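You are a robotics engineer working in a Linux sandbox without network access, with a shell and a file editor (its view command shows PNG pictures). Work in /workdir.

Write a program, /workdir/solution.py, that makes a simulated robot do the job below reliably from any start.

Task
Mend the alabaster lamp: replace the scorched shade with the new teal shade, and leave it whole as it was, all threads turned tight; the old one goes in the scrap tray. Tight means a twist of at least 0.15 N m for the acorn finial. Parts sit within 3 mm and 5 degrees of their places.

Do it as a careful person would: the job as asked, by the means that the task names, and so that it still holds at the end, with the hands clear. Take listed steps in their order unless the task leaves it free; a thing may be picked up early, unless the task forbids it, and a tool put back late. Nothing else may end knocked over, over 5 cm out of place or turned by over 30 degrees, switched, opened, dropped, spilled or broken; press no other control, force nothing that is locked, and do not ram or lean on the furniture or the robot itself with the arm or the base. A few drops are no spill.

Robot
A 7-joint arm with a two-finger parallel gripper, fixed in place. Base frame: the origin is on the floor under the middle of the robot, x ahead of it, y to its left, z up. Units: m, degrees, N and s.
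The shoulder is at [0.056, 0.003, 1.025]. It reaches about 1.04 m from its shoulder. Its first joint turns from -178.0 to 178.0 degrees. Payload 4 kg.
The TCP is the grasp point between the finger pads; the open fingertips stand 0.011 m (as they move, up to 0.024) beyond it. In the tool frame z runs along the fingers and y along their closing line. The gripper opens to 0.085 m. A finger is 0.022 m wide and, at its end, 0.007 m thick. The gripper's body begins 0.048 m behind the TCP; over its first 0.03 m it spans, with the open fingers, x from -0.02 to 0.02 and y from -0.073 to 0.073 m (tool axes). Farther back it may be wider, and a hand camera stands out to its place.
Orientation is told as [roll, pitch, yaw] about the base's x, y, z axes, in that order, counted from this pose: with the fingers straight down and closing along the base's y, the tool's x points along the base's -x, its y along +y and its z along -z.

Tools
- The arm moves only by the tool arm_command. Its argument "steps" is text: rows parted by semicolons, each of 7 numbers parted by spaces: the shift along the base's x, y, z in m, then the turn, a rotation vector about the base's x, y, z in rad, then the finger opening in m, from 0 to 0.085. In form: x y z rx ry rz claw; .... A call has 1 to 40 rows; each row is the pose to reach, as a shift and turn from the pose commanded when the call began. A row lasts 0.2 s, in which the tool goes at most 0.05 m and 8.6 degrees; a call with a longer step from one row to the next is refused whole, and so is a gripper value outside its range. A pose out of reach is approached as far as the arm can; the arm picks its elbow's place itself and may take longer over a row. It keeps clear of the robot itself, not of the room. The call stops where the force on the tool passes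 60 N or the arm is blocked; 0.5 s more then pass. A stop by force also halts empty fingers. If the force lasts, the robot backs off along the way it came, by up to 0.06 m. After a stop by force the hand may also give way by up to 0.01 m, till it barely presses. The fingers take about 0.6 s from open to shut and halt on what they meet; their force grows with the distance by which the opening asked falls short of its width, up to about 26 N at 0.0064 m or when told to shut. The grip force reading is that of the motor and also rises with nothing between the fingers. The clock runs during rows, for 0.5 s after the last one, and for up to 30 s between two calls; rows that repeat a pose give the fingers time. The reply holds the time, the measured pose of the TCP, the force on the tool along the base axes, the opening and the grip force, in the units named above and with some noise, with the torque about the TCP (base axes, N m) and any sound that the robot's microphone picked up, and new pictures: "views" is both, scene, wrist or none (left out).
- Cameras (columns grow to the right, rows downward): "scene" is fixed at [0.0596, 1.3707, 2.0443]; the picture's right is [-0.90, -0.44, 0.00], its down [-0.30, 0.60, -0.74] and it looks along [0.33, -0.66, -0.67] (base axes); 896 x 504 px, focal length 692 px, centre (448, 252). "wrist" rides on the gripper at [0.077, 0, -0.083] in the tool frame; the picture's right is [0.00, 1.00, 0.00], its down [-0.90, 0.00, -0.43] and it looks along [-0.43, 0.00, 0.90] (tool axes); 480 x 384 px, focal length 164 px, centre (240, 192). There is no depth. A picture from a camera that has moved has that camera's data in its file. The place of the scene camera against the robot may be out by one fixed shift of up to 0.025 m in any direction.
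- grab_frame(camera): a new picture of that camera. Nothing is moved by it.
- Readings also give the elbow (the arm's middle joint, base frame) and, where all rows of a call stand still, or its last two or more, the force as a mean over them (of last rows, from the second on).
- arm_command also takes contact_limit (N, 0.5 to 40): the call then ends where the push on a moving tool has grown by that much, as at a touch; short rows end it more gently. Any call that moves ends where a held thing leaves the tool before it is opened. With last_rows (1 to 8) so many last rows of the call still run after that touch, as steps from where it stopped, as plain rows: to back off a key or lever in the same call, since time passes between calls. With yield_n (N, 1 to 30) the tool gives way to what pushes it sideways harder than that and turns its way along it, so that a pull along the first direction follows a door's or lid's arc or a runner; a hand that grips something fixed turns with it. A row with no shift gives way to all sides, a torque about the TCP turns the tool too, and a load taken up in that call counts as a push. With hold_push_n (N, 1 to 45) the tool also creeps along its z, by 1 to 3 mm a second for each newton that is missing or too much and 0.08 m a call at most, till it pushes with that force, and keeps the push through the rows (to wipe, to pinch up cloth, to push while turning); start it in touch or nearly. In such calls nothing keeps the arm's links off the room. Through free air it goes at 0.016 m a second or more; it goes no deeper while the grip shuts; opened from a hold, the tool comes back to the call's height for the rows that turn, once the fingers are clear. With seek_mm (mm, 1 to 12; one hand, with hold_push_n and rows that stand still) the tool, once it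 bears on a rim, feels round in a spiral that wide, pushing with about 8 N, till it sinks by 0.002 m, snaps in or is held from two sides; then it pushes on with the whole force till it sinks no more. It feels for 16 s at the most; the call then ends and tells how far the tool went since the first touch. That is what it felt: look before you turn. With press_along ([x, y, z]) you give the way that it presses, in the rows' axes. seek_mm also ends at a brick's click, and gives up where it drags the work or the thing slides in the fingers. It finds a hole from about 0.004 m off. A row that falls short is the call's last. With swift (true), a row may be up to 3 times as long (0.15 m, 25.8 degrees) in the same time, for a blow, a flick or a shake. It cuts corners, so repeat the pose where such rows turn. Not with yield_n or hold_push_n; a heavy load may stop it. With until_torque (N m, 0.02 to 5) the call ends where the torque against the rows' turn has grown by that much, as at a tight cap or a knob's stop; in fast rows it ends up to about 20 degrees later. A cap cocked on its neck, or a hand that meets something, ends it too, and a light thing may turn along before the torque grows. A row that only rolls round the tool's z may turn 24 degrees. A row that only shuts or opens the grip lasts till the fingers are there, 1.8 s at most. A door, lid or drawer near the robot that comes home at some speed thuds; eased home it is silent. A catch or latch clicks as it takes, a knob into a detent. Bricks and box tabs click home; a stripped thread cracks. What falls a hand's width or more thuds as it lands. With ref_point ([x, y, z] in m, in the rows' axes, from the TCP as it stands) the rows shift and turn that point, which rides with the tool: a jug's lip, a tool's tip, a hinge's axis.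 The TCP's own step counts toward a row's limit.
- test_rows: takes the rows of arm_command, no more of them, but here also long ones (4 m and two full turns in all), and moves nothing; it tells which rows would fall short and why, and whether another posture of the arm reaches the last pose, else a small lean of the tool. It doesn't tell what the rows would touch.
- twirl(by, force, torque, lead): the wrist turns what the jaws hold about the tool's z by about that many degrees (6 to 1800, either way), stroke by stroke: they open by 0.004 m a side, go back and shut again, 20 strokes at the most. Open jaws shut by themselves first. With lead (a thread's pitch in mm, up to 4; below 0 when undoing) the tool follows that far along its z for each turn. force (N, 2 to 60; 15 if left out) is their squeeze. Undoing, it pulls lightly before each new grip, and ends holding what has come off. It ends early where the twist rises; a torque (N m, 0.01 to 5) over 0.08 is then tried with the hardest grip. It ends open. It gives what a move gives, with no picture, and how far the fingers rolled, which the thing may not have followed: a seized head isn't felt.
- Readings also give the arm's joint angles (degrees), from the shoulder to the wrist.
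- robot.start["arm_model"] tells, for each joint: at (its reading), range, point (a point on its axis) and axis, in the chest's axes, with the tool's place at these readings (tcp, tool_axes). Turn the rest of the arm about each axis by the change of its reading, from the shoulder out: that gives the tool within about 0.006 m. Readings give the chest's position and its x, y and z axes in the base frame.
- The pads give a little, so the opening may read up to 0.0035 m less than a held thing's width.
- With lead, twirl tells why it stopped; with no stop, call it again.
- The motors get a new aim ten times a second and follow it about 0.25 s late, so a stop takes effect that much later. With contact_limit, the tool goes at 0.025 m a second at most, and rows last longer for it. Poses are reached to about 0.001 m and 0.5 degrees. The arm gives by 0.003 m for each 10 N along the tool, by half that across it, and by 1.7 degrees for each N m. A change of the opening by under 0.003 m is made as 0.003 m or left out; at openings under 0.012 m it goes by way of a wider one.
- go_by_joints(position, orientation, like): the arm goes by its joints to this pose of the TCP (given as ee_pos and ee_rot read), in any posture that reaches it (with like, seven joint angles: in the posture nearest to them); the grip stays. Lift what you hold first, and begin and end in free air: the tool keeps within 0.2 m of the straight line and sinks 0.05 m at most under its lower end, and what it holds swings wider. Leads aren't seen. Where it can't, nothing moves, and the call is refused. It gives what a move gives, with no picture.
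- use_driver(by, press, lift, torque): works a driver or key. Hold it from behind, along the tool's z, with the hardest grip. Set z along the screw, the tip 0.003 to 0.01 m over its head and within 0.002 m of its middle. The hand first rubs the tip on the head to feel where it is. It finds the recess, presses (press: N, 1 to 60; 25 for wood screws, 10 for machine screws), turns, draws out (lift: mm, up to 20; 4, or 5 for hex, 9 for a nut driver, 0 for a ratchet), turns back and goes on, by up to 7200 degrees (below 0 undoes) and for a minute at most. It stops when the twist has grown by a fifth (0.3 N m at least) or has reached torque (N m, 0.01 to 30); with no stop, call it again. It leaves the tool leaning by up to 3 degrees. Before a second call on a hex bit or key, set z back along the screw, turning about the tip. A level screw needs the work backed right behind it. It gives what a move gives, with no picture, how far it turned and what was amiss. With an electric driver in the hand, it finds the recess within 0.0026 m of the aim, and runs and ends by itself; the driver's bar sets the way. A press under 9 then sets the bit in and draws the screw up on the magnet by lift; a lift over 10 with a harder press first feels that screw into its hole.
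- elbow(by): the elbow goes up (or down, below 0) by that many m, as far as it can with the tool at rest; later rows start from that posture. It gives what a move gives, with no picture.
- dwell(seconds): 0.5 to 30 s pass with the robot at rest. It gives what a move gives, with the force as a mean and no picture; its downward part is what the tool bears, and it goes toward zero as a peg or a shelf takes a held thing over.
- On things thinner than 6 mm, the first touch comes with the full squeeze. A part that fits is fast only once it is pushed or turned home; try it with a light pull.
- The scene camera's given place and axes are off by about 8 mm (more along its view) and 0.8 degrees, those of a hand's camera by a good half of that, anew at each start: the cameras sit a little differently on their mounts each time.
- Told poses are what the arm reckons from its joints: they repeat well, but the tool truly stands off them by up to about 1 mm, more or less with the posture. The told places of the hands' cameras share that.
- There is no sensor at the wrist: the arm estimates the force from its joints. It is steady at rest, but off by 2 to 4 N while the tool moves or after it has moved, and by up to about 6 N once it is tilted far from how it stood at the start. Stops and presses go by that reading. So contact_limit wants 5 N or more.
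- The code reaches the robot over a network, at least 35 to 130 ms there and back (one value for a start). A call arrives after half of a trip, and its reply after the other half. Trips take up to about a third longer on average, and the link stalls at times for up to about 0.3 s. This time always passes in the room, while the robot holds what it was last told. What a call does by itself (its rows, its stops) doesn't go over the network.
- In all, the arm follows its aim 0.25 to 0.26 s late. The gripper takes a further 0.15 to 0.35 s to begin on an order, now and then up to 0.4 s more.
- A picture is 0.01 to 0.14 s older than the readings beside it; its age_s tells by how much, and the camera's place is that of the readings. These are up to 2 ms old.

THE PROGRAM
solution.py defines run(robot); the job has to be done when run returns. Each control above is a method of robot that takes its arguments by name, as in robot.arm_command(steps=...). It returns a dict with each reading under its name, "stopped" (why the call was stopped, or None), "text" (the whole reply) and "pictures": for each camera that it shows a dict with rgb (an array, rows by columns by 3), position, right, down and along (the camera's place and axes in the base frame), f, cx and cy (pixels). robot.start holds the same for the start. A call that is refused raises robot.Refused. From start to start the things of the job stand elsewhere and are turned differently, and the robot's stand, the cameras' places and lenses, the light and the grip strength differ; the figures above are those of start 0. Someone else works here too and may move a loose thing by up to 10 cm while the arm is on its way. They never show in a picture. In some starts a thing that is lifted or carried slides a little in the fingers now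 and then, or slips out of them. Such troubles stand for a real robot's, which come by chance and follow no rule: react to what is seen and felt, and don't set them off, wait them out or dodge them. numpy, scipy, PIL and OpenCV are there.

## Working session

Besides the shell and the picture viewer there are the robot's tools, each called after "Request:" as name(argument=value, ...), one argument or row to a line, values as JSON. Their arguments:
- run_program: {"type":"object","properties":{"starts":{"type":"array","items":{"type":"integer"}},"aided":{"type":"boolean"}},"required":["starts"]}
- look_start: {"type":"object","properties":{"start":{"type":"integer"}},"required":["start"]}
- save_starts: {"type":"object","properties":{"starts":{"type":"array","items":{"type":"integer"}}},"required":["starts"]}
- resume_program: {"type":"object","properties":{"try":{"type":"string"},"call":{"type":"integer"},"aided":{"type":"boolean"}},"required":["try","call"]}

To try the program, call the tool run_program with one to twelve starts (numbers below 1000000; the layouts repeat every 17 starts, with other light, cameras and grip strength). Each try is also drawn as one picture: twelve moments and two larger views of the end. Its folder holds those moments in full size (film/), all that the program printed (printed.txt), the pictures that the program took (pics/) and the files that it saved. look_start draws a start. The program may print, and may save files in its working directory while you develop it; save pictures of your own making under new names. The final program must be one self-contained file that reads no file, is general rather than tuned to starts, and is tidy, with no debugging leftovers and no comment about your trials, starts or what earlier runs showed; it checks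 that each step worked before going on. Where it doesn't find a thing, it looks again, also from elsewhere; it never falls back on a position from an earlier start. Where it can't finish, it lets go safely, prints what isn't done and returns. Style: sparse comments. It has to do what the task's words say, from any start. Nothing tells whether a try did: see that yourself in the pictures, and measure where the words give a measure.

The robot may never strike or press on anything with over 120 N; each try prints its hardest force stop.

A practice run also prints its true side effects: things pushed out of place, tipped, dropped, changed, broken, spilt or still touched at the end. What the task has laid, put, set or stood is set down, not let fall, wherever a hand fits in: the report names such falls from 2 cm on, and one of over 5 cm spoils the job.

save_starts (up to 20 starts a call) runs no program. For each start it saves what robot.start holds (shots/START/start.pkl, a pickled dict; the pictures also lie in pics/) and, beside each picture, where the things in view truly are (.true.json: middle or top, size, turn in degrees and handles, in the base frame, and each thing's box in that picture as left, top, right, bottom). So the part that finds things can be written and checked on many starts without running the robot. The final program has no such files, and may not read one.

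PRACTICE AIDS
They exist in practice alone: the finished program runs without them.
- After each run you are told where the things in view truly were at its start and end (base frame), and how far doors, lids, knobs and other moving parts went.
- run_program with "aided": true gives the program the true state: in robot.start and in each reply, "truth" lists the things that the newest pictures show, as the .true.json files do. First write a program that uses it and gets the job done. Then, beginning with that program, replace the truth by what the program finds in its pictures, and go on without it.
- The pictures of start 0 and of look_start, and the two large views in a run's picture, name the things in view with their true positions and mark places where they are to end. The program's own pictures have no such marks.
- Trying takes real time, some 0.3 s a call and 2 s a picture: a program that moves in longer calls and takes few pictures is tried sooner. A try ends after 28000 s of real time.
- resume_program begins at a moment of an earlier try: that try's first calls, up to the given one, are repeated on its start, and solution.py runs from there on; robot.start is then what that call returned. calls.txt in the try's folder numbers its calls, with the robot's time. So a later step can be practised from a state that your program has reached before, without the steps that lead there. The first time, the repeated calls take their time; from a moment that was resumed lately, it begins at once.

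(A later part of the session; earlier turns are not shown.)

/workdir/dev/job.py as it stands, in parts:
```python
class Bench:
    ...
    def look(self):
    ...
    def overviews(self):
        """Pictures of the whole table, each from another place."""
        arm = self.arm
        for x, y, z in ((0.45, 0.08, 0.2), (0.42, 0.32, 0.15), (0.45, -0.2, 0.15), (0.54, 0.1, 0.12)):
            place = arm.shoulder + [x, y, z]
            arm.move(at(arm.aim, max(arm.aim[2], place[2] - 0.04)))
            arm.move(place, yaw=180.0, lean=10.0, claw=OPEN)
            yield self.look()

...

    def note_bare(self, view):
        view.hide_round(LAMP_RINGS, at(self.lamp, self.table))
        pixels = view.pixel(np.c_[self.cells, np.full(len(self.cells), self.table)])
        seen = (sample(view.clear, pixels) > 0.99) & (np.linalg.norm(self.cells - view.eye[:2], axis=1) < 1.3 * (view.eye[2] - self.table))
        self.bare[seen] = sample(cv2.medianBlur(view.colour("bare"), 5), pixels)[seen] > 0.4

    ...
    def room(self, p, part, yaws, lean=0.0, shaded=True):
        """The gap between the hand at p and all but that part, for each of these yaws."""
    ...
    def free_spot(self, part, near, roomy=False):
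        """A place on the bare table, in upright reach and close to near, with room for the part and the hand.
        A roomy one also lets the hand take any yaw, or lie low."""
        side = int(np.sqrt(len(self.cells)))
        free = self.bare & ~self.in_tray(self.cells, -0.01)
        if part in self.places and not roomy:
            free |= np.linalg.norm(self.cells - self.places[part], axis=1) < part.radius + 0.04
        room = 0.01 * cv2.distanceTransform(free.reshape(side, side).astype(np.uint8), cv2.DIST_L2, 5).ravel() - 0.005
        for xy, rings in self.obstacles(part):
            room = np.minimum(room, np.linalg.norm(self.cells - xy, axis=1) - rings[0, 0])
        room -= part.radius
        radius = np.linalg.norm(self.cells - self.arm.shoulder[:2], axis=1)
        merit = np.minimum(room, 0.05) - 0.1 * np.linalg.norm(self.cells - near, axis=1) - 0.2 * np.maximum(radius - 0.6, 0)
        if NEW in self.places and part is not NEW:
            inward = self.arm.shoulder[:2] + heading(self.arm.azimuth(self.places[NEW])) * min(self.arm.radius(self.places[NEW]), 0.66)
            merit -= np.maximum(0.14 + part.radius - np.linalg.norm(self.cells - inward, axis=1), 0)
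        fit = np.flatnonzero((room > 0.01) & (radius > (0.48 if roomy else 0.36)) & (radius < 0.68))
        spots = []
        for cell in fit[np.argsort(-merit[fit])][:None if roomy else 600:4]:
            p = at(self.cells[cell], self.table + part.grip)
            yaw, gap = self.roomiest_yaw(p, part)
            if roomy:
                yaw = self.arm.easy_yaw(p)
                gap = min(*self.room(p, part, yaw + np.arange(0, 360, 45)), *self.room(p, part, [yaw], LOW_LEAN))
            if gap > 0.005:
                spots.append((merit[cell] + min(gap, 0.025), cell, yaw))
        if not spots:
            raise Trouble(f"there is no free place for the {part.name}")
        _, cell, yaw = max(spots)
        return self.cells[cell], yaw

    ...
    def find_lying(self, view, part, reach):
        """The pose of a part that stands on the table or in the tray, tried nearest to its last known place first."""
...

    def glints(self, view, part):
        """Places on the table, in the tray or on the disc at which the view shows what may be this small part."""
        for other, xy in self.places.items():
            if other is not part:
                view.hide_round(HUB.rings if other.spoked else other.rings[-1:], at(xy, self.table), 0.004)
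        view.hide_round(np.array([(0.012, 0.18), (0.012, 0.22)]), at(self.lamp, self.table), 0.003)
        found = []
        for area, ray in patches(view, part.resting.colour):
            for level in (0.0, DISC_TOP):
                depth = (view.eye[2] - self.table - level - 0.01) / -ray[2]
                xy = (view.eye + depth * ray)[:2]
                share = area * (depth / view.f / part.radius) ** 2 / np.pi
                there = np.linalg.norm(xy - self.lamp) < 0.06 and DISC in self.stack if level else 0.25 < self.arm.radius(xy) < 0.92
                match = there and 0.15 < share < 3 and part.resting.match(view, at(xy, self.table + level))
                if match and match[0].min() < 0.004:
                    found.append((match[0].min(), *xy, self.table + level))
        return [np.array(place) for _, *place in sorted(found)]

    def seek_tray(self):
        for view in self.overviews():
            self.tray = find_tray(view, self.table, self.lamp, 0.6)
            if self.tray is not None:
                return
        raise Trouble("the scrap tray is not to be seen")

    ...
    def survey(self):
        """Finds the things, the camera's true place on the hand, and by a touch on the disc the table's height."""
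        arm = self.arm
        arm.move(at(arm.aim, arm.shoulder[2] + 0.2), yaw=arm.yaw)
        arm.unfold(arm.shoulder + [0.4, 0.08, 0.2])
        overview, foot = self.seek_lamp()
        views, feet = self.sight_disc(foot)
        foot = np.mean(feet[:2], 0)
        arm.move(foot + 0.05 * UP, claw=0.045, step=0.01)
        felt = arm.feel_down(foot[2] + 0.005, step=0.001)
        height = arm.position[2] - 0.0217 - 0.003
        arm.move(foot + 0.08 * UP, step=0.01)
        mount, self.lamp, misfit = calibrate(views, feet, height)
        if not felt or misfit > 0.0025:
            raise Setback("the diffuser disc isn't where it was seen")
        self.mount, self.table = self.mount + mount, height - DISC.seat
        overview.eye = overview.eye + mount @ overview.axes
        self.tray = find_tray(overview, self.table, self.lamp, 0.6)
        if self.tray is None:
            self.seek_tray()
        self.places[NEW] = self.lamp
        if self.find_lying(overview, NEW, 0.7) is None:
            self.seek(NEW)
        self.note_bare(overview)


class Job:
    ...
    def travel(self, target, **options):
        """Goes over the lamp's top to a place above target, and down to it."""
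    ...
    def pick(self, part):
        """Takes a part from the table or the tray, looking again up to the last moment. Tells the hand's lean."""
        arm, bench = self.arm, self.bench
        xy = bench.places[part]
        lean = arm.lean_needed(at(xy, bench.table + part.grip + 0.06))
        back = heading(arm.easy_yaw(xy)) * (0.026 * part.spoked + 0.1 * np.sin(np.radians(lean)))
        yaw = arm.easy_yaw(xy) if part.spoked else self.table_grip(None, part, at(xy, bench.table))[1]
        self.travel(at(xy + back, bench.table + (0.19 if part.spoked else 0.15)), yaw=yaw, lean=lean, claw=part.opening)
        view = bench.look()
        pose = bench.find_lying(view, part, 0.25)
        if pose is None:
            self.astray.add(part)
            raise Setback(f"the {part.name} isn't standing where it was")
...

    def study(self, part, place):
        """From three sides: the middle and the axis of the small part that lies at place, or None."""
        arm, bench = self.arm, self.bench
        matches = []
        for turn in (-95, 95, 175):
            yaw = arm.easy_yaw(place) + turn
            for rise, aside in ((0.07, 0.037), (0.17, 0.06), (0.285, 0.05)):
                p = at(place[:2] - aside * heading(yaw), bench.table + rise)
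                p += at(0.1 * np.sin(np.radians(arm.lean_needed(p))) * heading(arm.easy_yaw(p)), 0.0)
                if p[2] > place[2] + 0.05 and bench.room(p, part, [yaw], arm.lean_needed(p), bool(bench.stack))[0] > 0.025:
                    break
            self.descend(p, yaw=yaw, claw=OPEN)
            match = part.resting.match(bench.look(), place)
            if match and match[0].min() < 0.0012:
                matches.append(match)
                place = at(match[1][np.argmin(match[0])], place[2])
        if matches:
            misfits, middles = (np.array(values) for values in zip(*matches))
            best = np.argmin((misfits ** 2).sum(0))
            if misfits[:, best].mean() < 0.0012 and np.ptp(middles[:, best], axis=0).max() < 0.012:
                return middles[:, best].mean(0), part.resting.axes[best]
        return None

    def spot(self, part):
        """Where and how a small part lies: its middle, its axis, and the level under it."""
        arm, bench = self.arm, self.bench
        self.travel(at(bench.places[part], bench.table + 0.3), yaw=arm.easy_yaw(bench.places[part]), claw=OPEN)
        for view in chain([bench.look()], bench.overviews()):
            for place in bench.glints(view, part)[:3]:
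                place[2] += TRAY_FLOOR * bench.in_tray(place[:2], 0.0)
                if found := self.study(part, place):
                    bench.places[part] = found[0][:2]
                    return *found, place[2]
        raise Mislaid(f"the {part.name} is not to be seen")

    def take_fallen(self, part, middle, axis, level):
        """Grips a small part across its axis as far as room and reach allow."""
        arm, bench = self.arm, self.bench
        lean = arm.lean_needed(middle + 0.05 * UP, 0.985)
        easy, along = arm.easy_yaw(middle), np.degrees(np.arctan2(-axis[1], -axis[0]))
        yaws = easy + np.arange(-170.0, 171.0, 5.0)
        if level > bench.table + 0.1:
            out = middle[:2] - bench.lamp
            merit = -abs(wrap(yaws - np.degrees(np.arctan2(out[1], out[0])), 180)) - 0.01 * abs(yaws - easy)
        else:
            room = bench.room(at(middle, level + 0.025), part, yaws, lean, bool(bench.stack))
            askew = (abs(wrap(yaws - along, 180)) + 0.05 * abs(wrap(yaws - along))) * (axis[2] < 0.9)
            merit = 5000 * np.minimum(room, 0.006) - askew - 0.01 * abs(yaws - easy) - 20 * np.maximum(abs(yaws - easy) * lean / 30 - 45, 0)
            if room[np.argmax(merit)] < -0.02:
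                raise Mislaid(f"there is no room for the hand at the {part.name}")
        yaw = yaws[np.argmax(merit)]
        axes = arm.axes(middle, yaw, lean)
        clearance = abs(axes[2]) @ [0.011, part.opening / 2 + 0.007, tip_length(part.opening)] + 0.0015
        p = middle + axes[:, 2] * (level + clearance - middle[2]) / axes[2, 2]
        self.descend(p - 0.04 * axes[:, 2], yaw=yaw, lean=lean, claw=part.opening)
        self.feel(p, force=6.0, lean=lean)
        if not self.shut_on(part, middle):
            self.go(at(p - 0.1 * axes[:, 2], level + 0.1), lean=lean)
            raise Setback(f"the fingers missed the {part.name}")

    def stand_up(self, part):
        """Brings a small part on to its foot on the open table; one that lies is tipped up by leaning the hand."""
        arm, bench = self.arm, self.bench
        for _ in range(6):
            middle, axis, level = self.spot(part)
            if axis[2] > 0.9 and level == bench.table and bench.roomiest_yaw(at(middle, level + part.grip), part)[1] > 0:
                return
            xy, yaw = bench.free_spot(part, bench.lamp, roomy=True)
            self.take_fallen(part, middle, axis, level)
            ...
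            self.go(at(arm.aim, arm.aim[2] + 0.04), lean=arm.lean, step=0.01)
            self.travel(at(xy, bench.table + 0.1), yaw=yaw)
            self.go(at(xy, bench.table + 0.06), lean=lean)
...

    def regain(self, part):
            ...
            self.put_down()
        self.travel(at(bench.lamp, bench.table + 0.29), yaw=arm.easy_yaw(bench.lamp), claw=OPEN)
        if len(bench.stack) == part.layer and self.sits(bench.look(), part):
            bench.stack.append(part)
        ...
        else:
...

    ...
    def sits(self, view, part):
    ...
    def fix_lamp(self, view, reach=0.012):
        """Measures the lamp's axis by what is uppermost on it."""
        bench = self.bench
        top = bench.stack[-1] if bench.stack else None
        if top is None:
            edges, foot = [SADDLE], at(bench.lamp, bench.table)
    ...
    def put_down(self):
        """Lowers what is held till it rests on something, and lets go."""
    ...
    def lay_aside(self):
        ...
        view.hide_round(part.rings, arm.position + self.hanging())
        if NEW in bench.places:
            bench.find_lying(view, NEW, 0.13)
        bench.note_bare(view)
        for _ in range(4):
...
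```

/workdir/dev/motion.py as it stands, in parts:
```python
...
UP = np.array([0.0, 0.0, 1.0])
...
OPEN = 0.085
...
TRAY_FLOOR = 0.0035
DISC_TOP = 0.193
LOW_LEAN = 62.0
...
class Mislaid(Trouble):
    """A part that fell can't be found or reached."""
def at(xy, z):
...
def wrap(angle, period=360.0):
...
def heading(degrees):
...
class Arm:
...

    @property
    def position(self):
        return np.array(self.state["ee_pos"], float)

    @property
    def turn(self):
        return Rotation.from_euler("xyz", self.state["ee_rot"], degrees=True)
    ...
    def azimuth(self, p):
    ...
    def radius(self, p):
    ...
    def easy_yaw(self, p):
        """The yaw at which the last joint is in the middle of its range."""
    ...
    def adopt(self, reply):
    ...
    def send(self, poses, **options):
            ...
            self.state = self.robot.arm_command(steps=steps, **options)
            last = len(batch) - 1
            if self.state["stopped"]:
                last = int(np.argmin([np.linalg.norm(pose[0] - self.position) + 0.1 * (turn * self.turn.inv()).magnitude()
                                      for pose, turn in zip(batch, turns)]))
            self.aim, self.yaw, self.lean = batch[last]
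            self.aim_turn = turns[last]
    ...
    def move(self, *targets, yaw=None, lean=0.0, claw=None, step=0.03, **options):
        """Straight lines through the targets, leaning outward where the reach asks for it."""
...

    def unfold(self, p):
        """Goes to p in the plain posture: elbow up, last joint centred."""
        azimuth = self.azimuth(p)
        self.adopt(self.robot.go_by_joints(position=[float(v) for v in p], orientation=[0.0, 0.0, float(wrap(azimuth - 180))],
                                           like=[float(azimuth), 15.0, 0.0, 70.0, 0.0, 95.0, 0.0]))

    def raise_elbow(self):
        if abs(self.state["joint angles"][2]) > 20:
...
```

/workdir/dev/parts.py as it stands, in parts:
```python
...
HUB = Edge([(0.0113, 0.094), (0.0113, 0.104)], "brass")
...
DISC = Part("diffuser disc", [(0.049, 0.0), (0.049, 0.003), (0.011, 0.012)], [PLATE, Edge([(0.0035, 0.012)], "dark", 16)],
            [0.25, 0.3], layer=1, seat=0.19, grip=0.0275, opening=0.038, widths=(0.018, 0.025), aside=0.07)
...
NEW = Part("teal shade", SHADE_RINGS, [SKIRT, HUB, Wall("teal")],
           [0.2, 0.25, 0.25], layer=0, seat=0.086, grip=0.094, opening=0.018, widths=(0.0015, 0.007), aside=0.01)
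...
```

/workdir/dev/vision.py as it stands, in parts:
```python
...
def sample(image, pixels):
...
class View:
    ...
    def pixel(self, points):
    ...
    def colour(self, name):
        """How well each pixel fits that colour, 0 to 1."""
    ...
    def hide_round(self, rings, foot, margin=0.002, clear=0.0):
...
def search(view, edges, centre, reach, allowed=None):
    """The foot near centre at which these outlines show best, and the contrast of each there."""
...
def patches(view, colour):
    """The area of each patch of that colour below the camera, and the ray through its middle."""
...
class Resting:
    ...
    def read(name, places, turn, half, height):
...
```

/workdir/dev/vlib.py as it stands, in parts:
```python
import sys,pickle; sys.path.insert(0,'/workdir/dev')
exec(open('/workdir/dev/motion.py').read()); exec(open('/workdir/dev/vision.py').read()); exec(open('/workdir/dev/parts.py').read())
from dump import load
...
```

View /tmp/a.png

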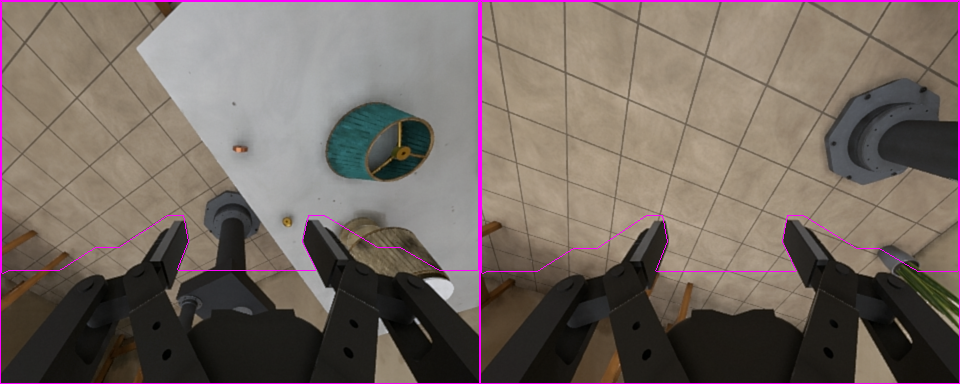

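```bash
cd /workdir/dev; python3 - <<'E'
s=open('motion.py').read()
def sub(old,new,cnt=1):
    global s
    assert old in s, old
    s=s.replace(old,new,cnt)
def cut(a,b,new):
    global s
    i=s.index(a); j=s.index(b,i); s=s[:i]+new+s[j:]
sub('''            last = len(batch) - 1
            if self.state["stopped"]:
                last = int(np.argmin([np.linalg.norm(pose[0] - self.position) + 0.1 * (turn * self.turn.inv()).magnitude()
                                      for pose, turn in zip(batch, turns)]))
''','''            gaps = [np.linalg.norm(pose[0] - self.position) + 0.1 * (turn * self.turn.inv()).magnitude()
                    for pose, turn in zip(batch, turns)]
            halted = self.state["stopped"] or gaps[-1] > 0.009
            last = int(np.argmin(gaps)) if halted else len(batch) - 1
''')
sub('''            if self.state["stopped"]:
                return False''','''            if halted:
                return False''')
sub('''    def raise_elbow(self):''','''    @property
    def contorted(self):
        joints = self.state["joint angles"]
        return abs(joints[2]) > 60 or abs(joints[4]) > 90 or joints[5] < 0

    def raise_elbow(self):''')
cut('''    def unfold(self, p):''','''        self.adopt(self.robot.go_by''','''    def unfold(self, azimuth):
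        """Rises and takes the plain posture, high over the table: elbow up, last joint centred."""
        p = self.shoulder + at(0.41 * heading(azimuth), 0.2)
        self.move(at(self.aim, p[2]))
''')
open('motion.py','w').write(s)

s=open('job.py').read()
sub('''        arm.move(at(arm.aim, arm.shoulder[2] + 0.2), yaw=arm.yaw)
        arm.unfold(arm.shoulder + [0.4, 0.08, 0.2])
''','''        arm.unfold(10.0)
''')
sub('''        arm = self.arm
        high = max(''','''        arm = self.arm
        if arm.contorted and not self.held:
            arm.unfold(arm.azimuth(target))
        high = max(''')
sub('''    def note_bare(self, view):
''','''    def note_bare(self, view):
        if NEW in self.places:
            self.find_lying(view, NEW, 0.13)
''')
sub('''        if NEW in bench.places:
            bench.find_lying(view, NEW, 0.13)
        bench.note_bare(view)''','''        bench.note_bare(view)''')
sub("gap = min(*self.room(p, part, yaw + np.arange(0, 360, 45)), *self.room(p, part, [yaw], LOW_LEAN))",
    "gap = min(self.room(p, part, [yaw + turn], lean)[0] for turn, lean in ((0, 0), (180, 0), (0, LOW_LEAN / 2), (0, LOW_LEAN)))")
sub("also lets the hand take any yaw, or lie low","also lets the hand turn about, or lie low")
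sub("(radius > (0.48 if roomy else 0.36)) & (radius < 0.68)","(radius > (0.57 if roomy else 0.36)) & (radius < 0.69)")
cut('    def glints(self','    def seek_tray','''    def glints(self, view, part):
        """Places on the table or in the tray at which the view shows what may be this small part."""
        for other, xy in self.places.items():
            if other is not part:
                view.hide_round(HUB.rings if other.spoked else other.rings[-1:], at(xy, self.table), 0.004)
        view.hide_round(np.array([(0.012, 0.18), (0.012, 0.22)]), at(self.lamp, self.table), 0.003)
        found = []
        for area, ray in patches(view, part.resting.colour):
            depth = (view.eye[2] - self.table - 0.01) / -ray[2]
            place = at(view.eye + depth * ray, self.table)
            around = sample(view.colour("bare"), view.pixel(place + [at(0.03 * heading(turn), 0) for turn in range(0, 360, 30)]))
            in_tray = self.in_tray(place[:2], 0.0)
            if 0.1 < area * (depth / view.f / part.radius) ** 2 < 10 and self.arm.radius(place) < 0.95 and (in_tray or around.mean() > 0.2):
                match = part.resting.match(view, place)
                if match and match[0].min() < 0.004:
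                    found.append((match[0].min(), *(place + TRAY_FLOOR * in_tray * UP)))
        return [np.array(place) for _, *place in sorted(found)]

''')
cut('    def spot(self','    def take_fallen','''    def spot(self, part):
        """Where and how a small part lies: its middle, its axis, and the level under it."""
        arm, bench = self.arm, self.bench
        if DISC in bench.stack and np.linalg.norm(bench.places[part] - bench.lamp) < 0.15:
            foot, scores = search(self.look_down(bench.lamp), part.cues, at(bench.lamp, bench.table + DISC_TOP), 0.06,
                                  lambda places: abs(np.linalg.norm(places - bench.lamp, axis=1) - 0.039) < 0.014)
            if scores[0] > part.least[0]:
                return foot + 0.005 * UP, UP, foot[2]
        for view in chain([self.look_down(bench.places[part])], bench.overviews()):
            places = bench.glints(view, part)
            bench.note_bare(view)
            for place in places[:3]:
                if found := self.study(part, place):
                    bench.places[part] = found[0][:2]
                    return *found, place[2]
        raise Mislaid(f"the {part.name} is not to be seen")

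''')
sub('''    def study(self, part, place):''','''    def look_down(self, xy):
        self.travel(at(xy, self.bench.table + 0.29), yaw=self.arm.easy_yaw(xy), claw=OPEN)
        return self.bench.look()

    def study(self, part, place):''')
sub('''        self.travel(at(bench.lamp, bench.table + 0.29), yaw=arm.easy_yaw(bench.lamp), claw=OPEN)
        if len(bench.stack) == part.layer and self.sits(bench.look(), part):''','''        if len(bench.stack) == part.layer and self.sits(self.look_down(bench.lamp), part):''')
sub('''        arm, bench = self.arm, self.bench
        if self.held:
            self.put_down()''','''        bench = self.bench
        if self.held:
            self.put_down()''')
sub('''        arm, bench = self.arm, self.bench
        if DISC in bench.stack and''','''        bench = self.bench
        if DISC in bench.stack and''')
sub("if p[2] > place[2] + 0.05 and bench.room(","if bench.room(")
sub("np.arange(-170.0, 171.0, 5.0)","np.arange(-175.0, 176.0, 5.0)")
sub("0.05 * abs(wrap(yaws - along))","0.12 * abs(wrap(yaws - along))")
sub("self.travel(at(xy, bench.table + 0.1), yaw=yaw)","self.travel(at(xy, bench.table + 0.1), yaw=yaw + 175 * (forward < -0.5))")
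open('job.py','w').write(s)
E
cat motion.py vision.py parts.py job.py expG.py harness.py > ../solution.py; python3 -m py_compile ../solution.py
```

```text
(no output)
```

Request:
run_program(
  starts=[0,5,12,14],
  aided=true,
)

```text
start 0: the program ran to its end; ended at 1759 s after 519 calls; force stops 0; side effects: mend scrap was pushed out of place; picture: runs/029_start0/film.png
truly, at the start (base frame, m): new teal shade middle [0.655, 0.508, 0.792], turned 167.0 degrees; diffuser disc middle [0.62, 0.2, 0.936], turned -90.0 degrees; copper rosette middle [0.62, 0.2, 0.947], turned -90.0 degrees; acorn finial middle [0.62, 0.2, 0.967], turned -90.0 degrees; scorched shade middle [0.62, 0.201, 0.878], turned -90.0 degrees; scrap tray top [0.6, -0.12, 0.743], turned -90.0 degrees
truly, at the end (base frame, m): new teal shade middle [0.655, 0.508, 0.792], turned 167.0 degrees; diffuser disc middle [0.62, 0.2, 0.936], turned -90.0 degrees; copper rosette middle [0.519, -0.349, 0.745], turned -73.0 degrees; acorn finial middle [0.845, 0.105, 0.755], turned 12.0 degrees; scorched shade middle [0.62, 0.201, 0.878], turned -90.0 degrees; scrap tray top [0.414, -0.435, 0.743], turned -128.0 degrees
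Trying again: the acorn finial left the fingers.
Trying again: the copper rosette left the fingers.
Trying again: the fingers missed the copper rosette.

start 5: the program crashed; ended at 667 s after 165 calls; force stops 0; side effects: none; picture: runs/029_start5/film.png
truly, at the start (base frame, m): new teal shade middle [0.627, 0.257, 0.792], turned -14.0 degrees; diffuser disc middle [0.57, 0.05, 0.936], turned -90.0 degrees; copper rosette middle [0.57, 0.05, 0.947], turned -90.0 degrees; acorn finial middle [0.57, 0.05, 0.967], turned -90.0 degrees; scorched shade middle [0.57, 0.051, 0.878], turned -90.0 degrees; scrap tray top [0.55, -0.27, 0.743], turned -90.0 degrees; scrap tray middle [0.55, -0.27, 0.755], turned -90.0 degrees
truly, at the end (base frame, m): new teal shade middle [0.627, 0.257, 0.792], turned -14.0 degrees; diffuser disc middle [0.57, 0.05, 0.936], turned -90.0 degrees; copper rosette middle [0.57, 0.051, 0.947], turned -90.0 degrees; acorn finial middle [0.452, 0.572, 0.753], turned 64.0 degrees; scorched shade middle [0.57, 0.051, 0.878], turned -90.0 degrees; scrap tray top [0.55, -0.27, 0.743], turned -90.0 degrees; pygmy bulb middle [0.57, 0.05, 0.859], turned -90.0 degrees; alabaster lamp base middle [0.57, 0.05, 0.85], turned -90.0 degrees
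Traceback (most recent call last):
  File "solution.py", line 1383, in run
    try: _run(R())
         ~~~~^^^^^
  File "solution.py", line 1319, in run
    job.travel(at(xy, bench.table + max(z, 0.14) + 0.02), yaw=arm.easy_yaw(xy) + turn)
    ~~~~~~~~~~^^^^^^^^^^^^^^^^^^^^^^^^^^^^^^^^^^^^^^^^^^^^^^^^^^^^^^^^^^^^^^^^^^^^^^^^
  File "solution.py", line 782, in travel
    self.go(*way, step=0.02 if self.held else 0.03, **options)
    ~~~~~~~^^^^^^^^^^^^^^^^^^^^^^^^^^^^^^^^^^^^^^^^^^^^^^^^^^^
  File "solution.py", line 763, in go
    self.check_hold()
    ~~~~~~~~~~~~~~~^^
  File "solution.py", line 759, in check_hold
    raise Setback(f"the {part.name} left the fingers")
<run_path>.Setback: the acorn finial left the fingers

start 12: the program crashed; ended at 381 s after 84 calls; force stops 0; side effects: none; picture: runs/029_start12/film.png
truly, at the start (base frame, m): new teal shade middle [0.549, 0.412, 0.792], turned -178.0 degrees; diffuser disc middle [0.57, 0.05, 0.936], turned -90.0 degrees; copper rosette middle [0.57, 0.05, 0.947], turned -90.0 degrees; acorn finial middle [0.57, 0.05, 0.967], turned -90.0 degrees; scorched shade middle [0.57, 0.051, 0.878], turned -90.0 degrees; scrap tray top [0.55, -0.27, 0.743], turned -90.0 degrees; scrap tray middle [0.55, -0.27, 0.755], turned -90.0 degrees
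truly, at the end (base frame, m): new teal shade middle [0.549, 0.412, 0.792], turned -178.0 degrees; diffuser disc middle [0.57, 0.05, 0.936], turned -90.0 degrees; copper rosette middle [0.57, 0.05, 0.947], turned -90.0 degrees; acorn finial middle [0.533, -0.089, 0.753], turned -79.0 degrees; scorched shade middle [0.57, 0.051, 0.878], turned -90.0 degrees; scrap tray top [0.55, -0.27, 0.743], turned -90.0 degrees; alabaster lamp base middle [0.57, 0.05, 0.85], turned -89.0 degrees; scrap tray middle [0.55, -0.27, 0.755], turned -90.0 degrees
Traceback (most recent call last):
  File "solution.py", line 1383, in run
    try: _run(R())
         ~~~~^^^^^
  File "solution.py", line 1321, in run
    job.let_go(); job.go(at(arm.aim, bench.table + 0.29))
    ~~~~~~~~~~^^
  File "solution.py", line 811, in let_go
    self.go(arm.aim - rise * arm.axes(arm.aim, arm.yaw, arm.lean)[:, 2], lean=arm.lean, step=0.015)
    ~~~~~~~^^^^^^^^^^^^^^^^^^^^^^^^^^^^^^^^^^^^^^^^^^^^^^^^^^^^^^^^^^^^^^^^^^^^^^^^^^^^^^^^^^^^^^^^
  File "solution.py", line 765, in go
    raise Setback("the arm was stopped on its way")
<run_path>.Setback: the arm was stopped on its way

start 14: the program crashed; ended at 897 s after 224 calls; force stops 0; side effects: none; picture: runs/029_start14/film.png
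truly, at the start (base frame, m): new teal shade middle [0.574, 0.445, 0.792], turned 77.0 degrees; diffuser disc middle [0.57, 0.15, 0.936], turned -90.0 degrees; copper rosette middle [0.57, 0.15, 0.947], turned -90.0 degrees; acorn finial middle [0.57, 0.15, 0.967], turned -90.0 degrees; scorched shade middle [0.57, 0.151, 0.878], turned -90.0 degrees; scrap tray top [0.55, -0.17, 0.743], turned -90.0 degrees; pygmy bulb middle [0.57, 0.15, 0.859], turned -90.0 degrees
truly, at the end (base frame, m): new teal shade middle [0.574, 0.445, 0.792], turned 77.0 degrees; diffuser disc middle [0.57, 0.151, 0.936], turned -89.0 degrees; copper rosette middle [0.57, 0.151, 0.947], turned -89.0 degrees; acorn finial middle [0.587, 0.007, 0.755], turned 164.0 degrees; scorched shade middle [0.57, 0.152, 0.878], turned -89.0 degrees; scrap tray top [0.55, -0.17, 0.743], turned -90.0 degrees; alabaster lamp base middle [0.57, 0.15, 0.85], turned -90.0 degrees; pygmy bulb middle [0.57, 0.15, 0.859], turned -90.0 degrees; scrap tray middle [0.55, -0.17, 0.755], turned -90.0 degrees
Traceback (most recent call last):
  File "solution.py", line 1383, in run
    try: _run(R())
         ~~~~^^^^^
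  File "solution.py", line 1321, in run
    job.let_go(); job.go(at(arm.aim, bench.table + 0.29))
    ~~~~~~~~~~^^
  File "solution.py", line 811, in let_go
    self.go(arm.aim - rise * arm.axes(arm.aim, arm.yaw, arm.lean)[:, 2], lean=arm.lean, step=0.015)
    ~~~~~~~^^^^^^^^^^^^^^^^^^^^^^^^^^^^^^^^^^^^^^^^^^^^^^^^^^^^^^^^^^^^^^^^^^^^^^^^^^^^^^^^^^^^^^^^
  File "solution.py", line 765, in go
    raise Setback("the arm was stopped on its way")
<run_path>.Setback: the arm was stopped on its way
```

```bash
cd /workdir/runs; for d in 029_*; do echo $d; cat $d/exp.txt | cut -c1-250; done
```

```text
029_start0
 finial tray ([0.59, -0.131, 0.755], 127) from lamp 0.331 -> ([0.513, -0.363, 0.755], 0) ok 277 s
 finial disc ([0.656, 0.211, 0.947], 3) from lamp 0.037 -> ([0.591, -0.378, 0.755], 0) ok 92 s
 finial near ([0.62, 0.037, 0.753], 86) from lamp 0.161 -> ([0.472, 0.554, 0.755], 0) ok 266 s
 finial far ([0.845, 0.105, 0.755], 0) from lamp 0.243 -> ([0.845, 0.105, 0.755], 0) ok 53 s
rosette far ([0.893, 0.125, 0.756], 90) from lamp 0.282 -> ([0.521, -0.37, 0.745], 0) ok 260 s
rosette open ([0.635, 0.012, 0.756], 90) from lamp 0.187 -> ([0.519, -0.349, 0.745], 180) ok 252 s
029_start12
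 finial disc ([0.607, 0.053, 0.944], 9) from lamp 0.037 -> ([0.588, 0.249, 0.755], 0) ok 78 s
029_start14
 finial open ([0.603, 0.028, 0.751], 127) from lamp 0.125 -> ([0.431, 0.556, 0.755], 0) ok 252 s
 finial far ([0.868, 0.068, 0.751], 127) from lamp 0.309 -> ([0.422, 0.543, 0.755], 0) ok 273 s
029_start5
 finial tray ([0.592, -0.265, 0.759], 0) from lamp 0.316 -> ([0.5, 0.38, 0.755], 0) ok 164 s
 finial far ([0.825, -0.078, 0.753], 90) from lamp 0.285 -> ([0.459, 0.457, 0.755], 0) ok 164 s
```

```bash
cd /workdir/dev; wc -l *.py | tail -40; cat build.sh; cat motion.py
```

```text
    28 expB.py
    21 expC.py
    23 expD.py
    28 expE.py
    34 expF.py
    34 expG.py
    53 harness.py
    15 hl.py
   752 job.py
   569 job_v1.py
    56 lib.py
    15 mont.py
   201 motion.py
    42 parts.py
    29 t1.py
    31 t10.py
     8 t11.py
    13 t12.py
    12 t13.py
     9 t14.py
    15 t15.py
     9 t16.py
    21 t17.py
    13 t18.py
    17 t19.py
    40 t2.py
    14 t20.py
    14 t21.py
    20 t22.py
    17 t23.py
    36 t3.py
    19 t4.py
    38 t5.py
    18 t6.py
    27 t7.py
    10 t8.py
     7 t9.py
   303 vision.py
    28 vlib.py
  2767 total
#!/bin/bash
cd /workdir/dev; cat motion.py vision.py parts.py job.py > ../solution.py
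[ "$1" = final ] || cat harness.py >> ../solution.py
python3 -m py_compile ../solution.py; python3 -m pyflakes ../solution.py 2>/dev/null | head
from contextlib import suppress
from itertools import chain

import cv2
import numpy as np
from scipy.optimize import least_squares
from scipy.spatial.transform import Rotation

UP = np.array([0.0, 0.0, 1.0])
FLIP = np.diag([-1.0, 1.0, -1.0])
STRETCH = 0.992
OPEN = 0.085
STUD_TOP = 0.22
THREAD = 6 * 360
PITCH = 0.001 / 360
TIGHT = 0.22
SPOKE_HEIGHT = 0.095
TRAY_HALF = 0.111
TRAY_FLOOR = 0.0035
DISC_TOP = 0.193
LOW_LEAN = 62.0


class Trouble(Exception):
    """The job can't go on."""


class Setback(Trouble):
    """A step went wrong and can be begun again."""


class Mislaid(Trouble):
    """A part that fell can't be found or reached."""


def at(xy, z):
    return np.array([xy[0], xy[1], z])


def wrap(angle, period=360.0):
    return (angle + period / 2) % period - period / 2


def heading(degrees):
    return np.array([np.cos(np.radians(degrees)), np.sin(np.radians(degrees))])


def tip_length(opening):
    """How far the fingertips stand beyond the TCP."""
    return np.interp(opening, [0.0, 0.025, 0.045, 0.065, 0.085], [0.024, 0.0238, 0.022, 0.018, 0.011])


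class Arm:
    """Absolute moves. A pose is a TCP position, a yaw, and a lean away from the shoulder."""

    def __init__(self, robot):
        self.robot = robot
        self.claw = OPEN
        model = robot.start["arm_model"]
        joints = np.array(model["point"])
        self.shoulder = at(joints[0], joints[1][2]) + robot.start["chest position"]
        self.span = np.linalg.norm(joints[3] - joints[1]) + np.linalg.norm(joints[5] - joints[3])
        self.hand = np.linalg.norm(model["tcp"] - joints[5])
        self.adopt(robot.start)

    @property
    def position(self):
        return np.array(self.state["ee_pos"], float)

    @property
    def turn(self):
        return Rotation.from_euler("xyz", self.state["ee_rot"], degrees=True)

    @property
    def width(self):
        return self.state["grip_width"]

    @property
    def lost_hold(self):
        return "left the tool" in (self.state["stopped"] or "")

    def azimuth(self, p):
        return np.degrees(np.arctan2(p[1] - self.shoulder[1], p[0] - self.shoulder[0]))

    def radius(self, p):
        return np.linalg.norm(np.asarray(p)[:2] - self.shoulder[:2])

    def easy_yaw(self, p):
        """The yaw at which the last joint is in the middle of its range."""
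        return self.azimuth(p) - 180.0

    def attitude(self, p, yaw, lean=0.0):
        side = at(heading(self.azimuth(p) - 90), 0.0)
        return Rotation.from_rotvec(side * np.radians(lean)) * Rotation.from_euler("z", yaw, degrees=True)

    def axes(self, p, yaw, lean=0.0):
        return self.attitude(p, yaw, lean).as_matrix() @ FLIP

    def lean_needed(self, p, stretch=STRETCH):
        leans = np.arange(0.0, 60.0, 0.25)
        out = self.radius(p) - self.hand * np.sin(np.radians(leans))
        up = p[2] + self.hand * np.cos(np.radians(leans)) - self.shoulder[2]
        fits = np.hypot(out, up) <= stretch * self.span
        return leans[np.argmax(fits)] if fits.any() else leans[-1]

    def adopt(self, reply):
        self.state = reply
        self.aim, self.aim_turn = self.position, self.turn
        w = self.turn.as_quat()
        rough = self.easy_yaw(self.aim) + reply["joint angles"][6]
        self.yaw = rough + wrap(np.degrees(2 * np.arctan2(w[2], w[3])) - rough)
        self.lean = 0.0

    def send(self, poses, **options):
        """Runs (position, yaw, lean) rows; tells whether all of them ran."""
        askew = (self.attitude(self.aim, self.yaw, self.lean) * self.aim_turn.inv()).as_rotvec()
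        count = int(np.ceil(np.linalg.norm(askew) / 0.12)) * (np.linalg.norm(askew) > 0.018)
        all_turns = [Rotation.from_rotvec(askew * (k + 1) / count) * self.aim_turn for k in range(count)]
        all_turns += [self.attitude(*pose) for pose in poses]
        poses = [(self.aim, self.yaw, self.lean)] * count + poses
        for first in range(0, len(poses), 40):
            batch, turns = poses[first:first + 40], all_turns[first:first + 40]
            rows = [[*(pose[0] - self.aim), *(turn * self.aim_turn.inv()).as_rotvec(), self.claw]
                    for pose, turn in zip(batch, turns)]
            steps = "; ".join(" ".join(f"{v:.5f}" for v in row) for row in rows)
            begin = self.aim
            self.state = self.robot.arm_command(steps=steps, **options)
            gaps = [np.linalg.norm(pose[0] - self.position) + 0.1 * (turn * self.turn.inv()).magnitude()
                    for pose, turn in zip(batch, turns)]
            halted = self.state["stopped"] or gaps[-1] > 0.009
            last = int(np.argmin(gaps)) if halted else len(batch) - 1
            self.aim, self.yaw, self.lean = batch[last]
            self.aim_turn = turns[last]
            if self.state["stopped"]:
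                way = batch[last][0] - (batch[last - 1][0] if last else begin)
                self.aim = self.aim + way * (way @ (self.position - self.aim)) / max(way @ way, 1e-12)
            if np.linalg.norm(self.position - self.aim) > 0.003:
                self.aim = self.position
            if (self.turn * self.aim_turn.inv()).magnitude() > np.radians(2):
                self.aim_turn = self.turn
            if halted:
                return False
        return True

    def line(self, begin, end, step):
        (p0, yaw0, lean0), (p1, yaw1, lean1) = begin, end
        count = int(max(1, np.ceil(np.linalg.norm(p1 - p0) / step), np.ceil(abs(yaw1 - yaw0) / 7)))
        while True:
            poses = [begin]
            for s in np.arange(1, count + 1) / count:
                p = p0 + s * (p1 - p0)
                poses.append((p, yaw0 + s * (yaw1 - yaw0), max(lean0 + s * (lean1 - lean0), self.lean_needed(p))))
            turns = [self.attitude(*pose) for pose in poses]
            if max((b * a.inv()).magnitude() for a, b in zip(turns, turns[1:])) < np.radians(7.5) or count > 80:
                return poses[1:]
            count += 1

    def move(self, *targets, yaw=None, lean=0.0, claw=None, step=0.03, **options):
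        """Straight lines through the targets, leaning outward where the reach asks for it."""
        self.claw = self.claw if claw is None else claw
        targets = [np.array(t, float) for t in targets]
        easy = self.easy_yaw(targets[-1])
        yaw = self.yaw if yaw is None else easy + wrap(yaw - easy)
        lengths = np.cumsum([np.linalg.norm((b - a)[:2]) + 1e-6 for a, b in zip([self.aim] + targets, targets)])
        poses = [(self.aim, self.yaw, self.lean)]
        for target, done in zip(targets, lengths / lengths[-1]):
            end = (target, self.yaw + done * (yaw - self.yaw), max(done * lean, self.lean_needed(target)))
            poses += self.line(poses[-1], end, step)
        arrived = self.send(poses[1:], **options)
        if arrived and not options and len(poses) > 3:
            self.aim = self.aim + 0.3 * (self.position - self.aim)
        return arrived

    def feel_down(self, z, force=5.0, step=0.002):
        """Sinks to z at most; tells whether something was met on the way."""
        return not self.move(at(self.aim, z), lean=self.lean, step=step, contact_limit=force)

    def jaws(self, opening):
        self.claw = opening
        self.state = self.robot.arm_command(steps=f"0 0 0 0 0 0 {opening:.4f}; " * 2 + f"0 0 0 0 0 0 {opening:.4f}")
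        return self.width

    def unfold(self, azimuth):
        """Rises and takes the plain posture, high over the table: elbow up, last joint centred."""
        p = self.shoulder + at(0.41 * heading(azimuth), 0.2)
        self.move(at(self.aim, p[2]))
        self.adopt(self.robot.go_by_joints(position=[float(v) for v in p], orientation=[0.0, 0.0, float(wrap(azimuth - 180))],
                                           like=[float(azimuth), 15.0, 0.0, 70.0, 0.0, 95.0, 0.0]))

    @property
    def contorted(self):
        joints = self.state["joint angles"]
        return abs(joints[2]) > 60 or abs(joints[4]) > 90 or joints[5] < 0

    def raise_elbow(self):
        if abs(self.state["joint angles"][2]) > 20:
            self.state = self.robot.elbow(by=0.3)

    def twirl(self, **options):
        self.adopt(self.robot.twirl(**options))
        return self.state["stopped"] or ""
```

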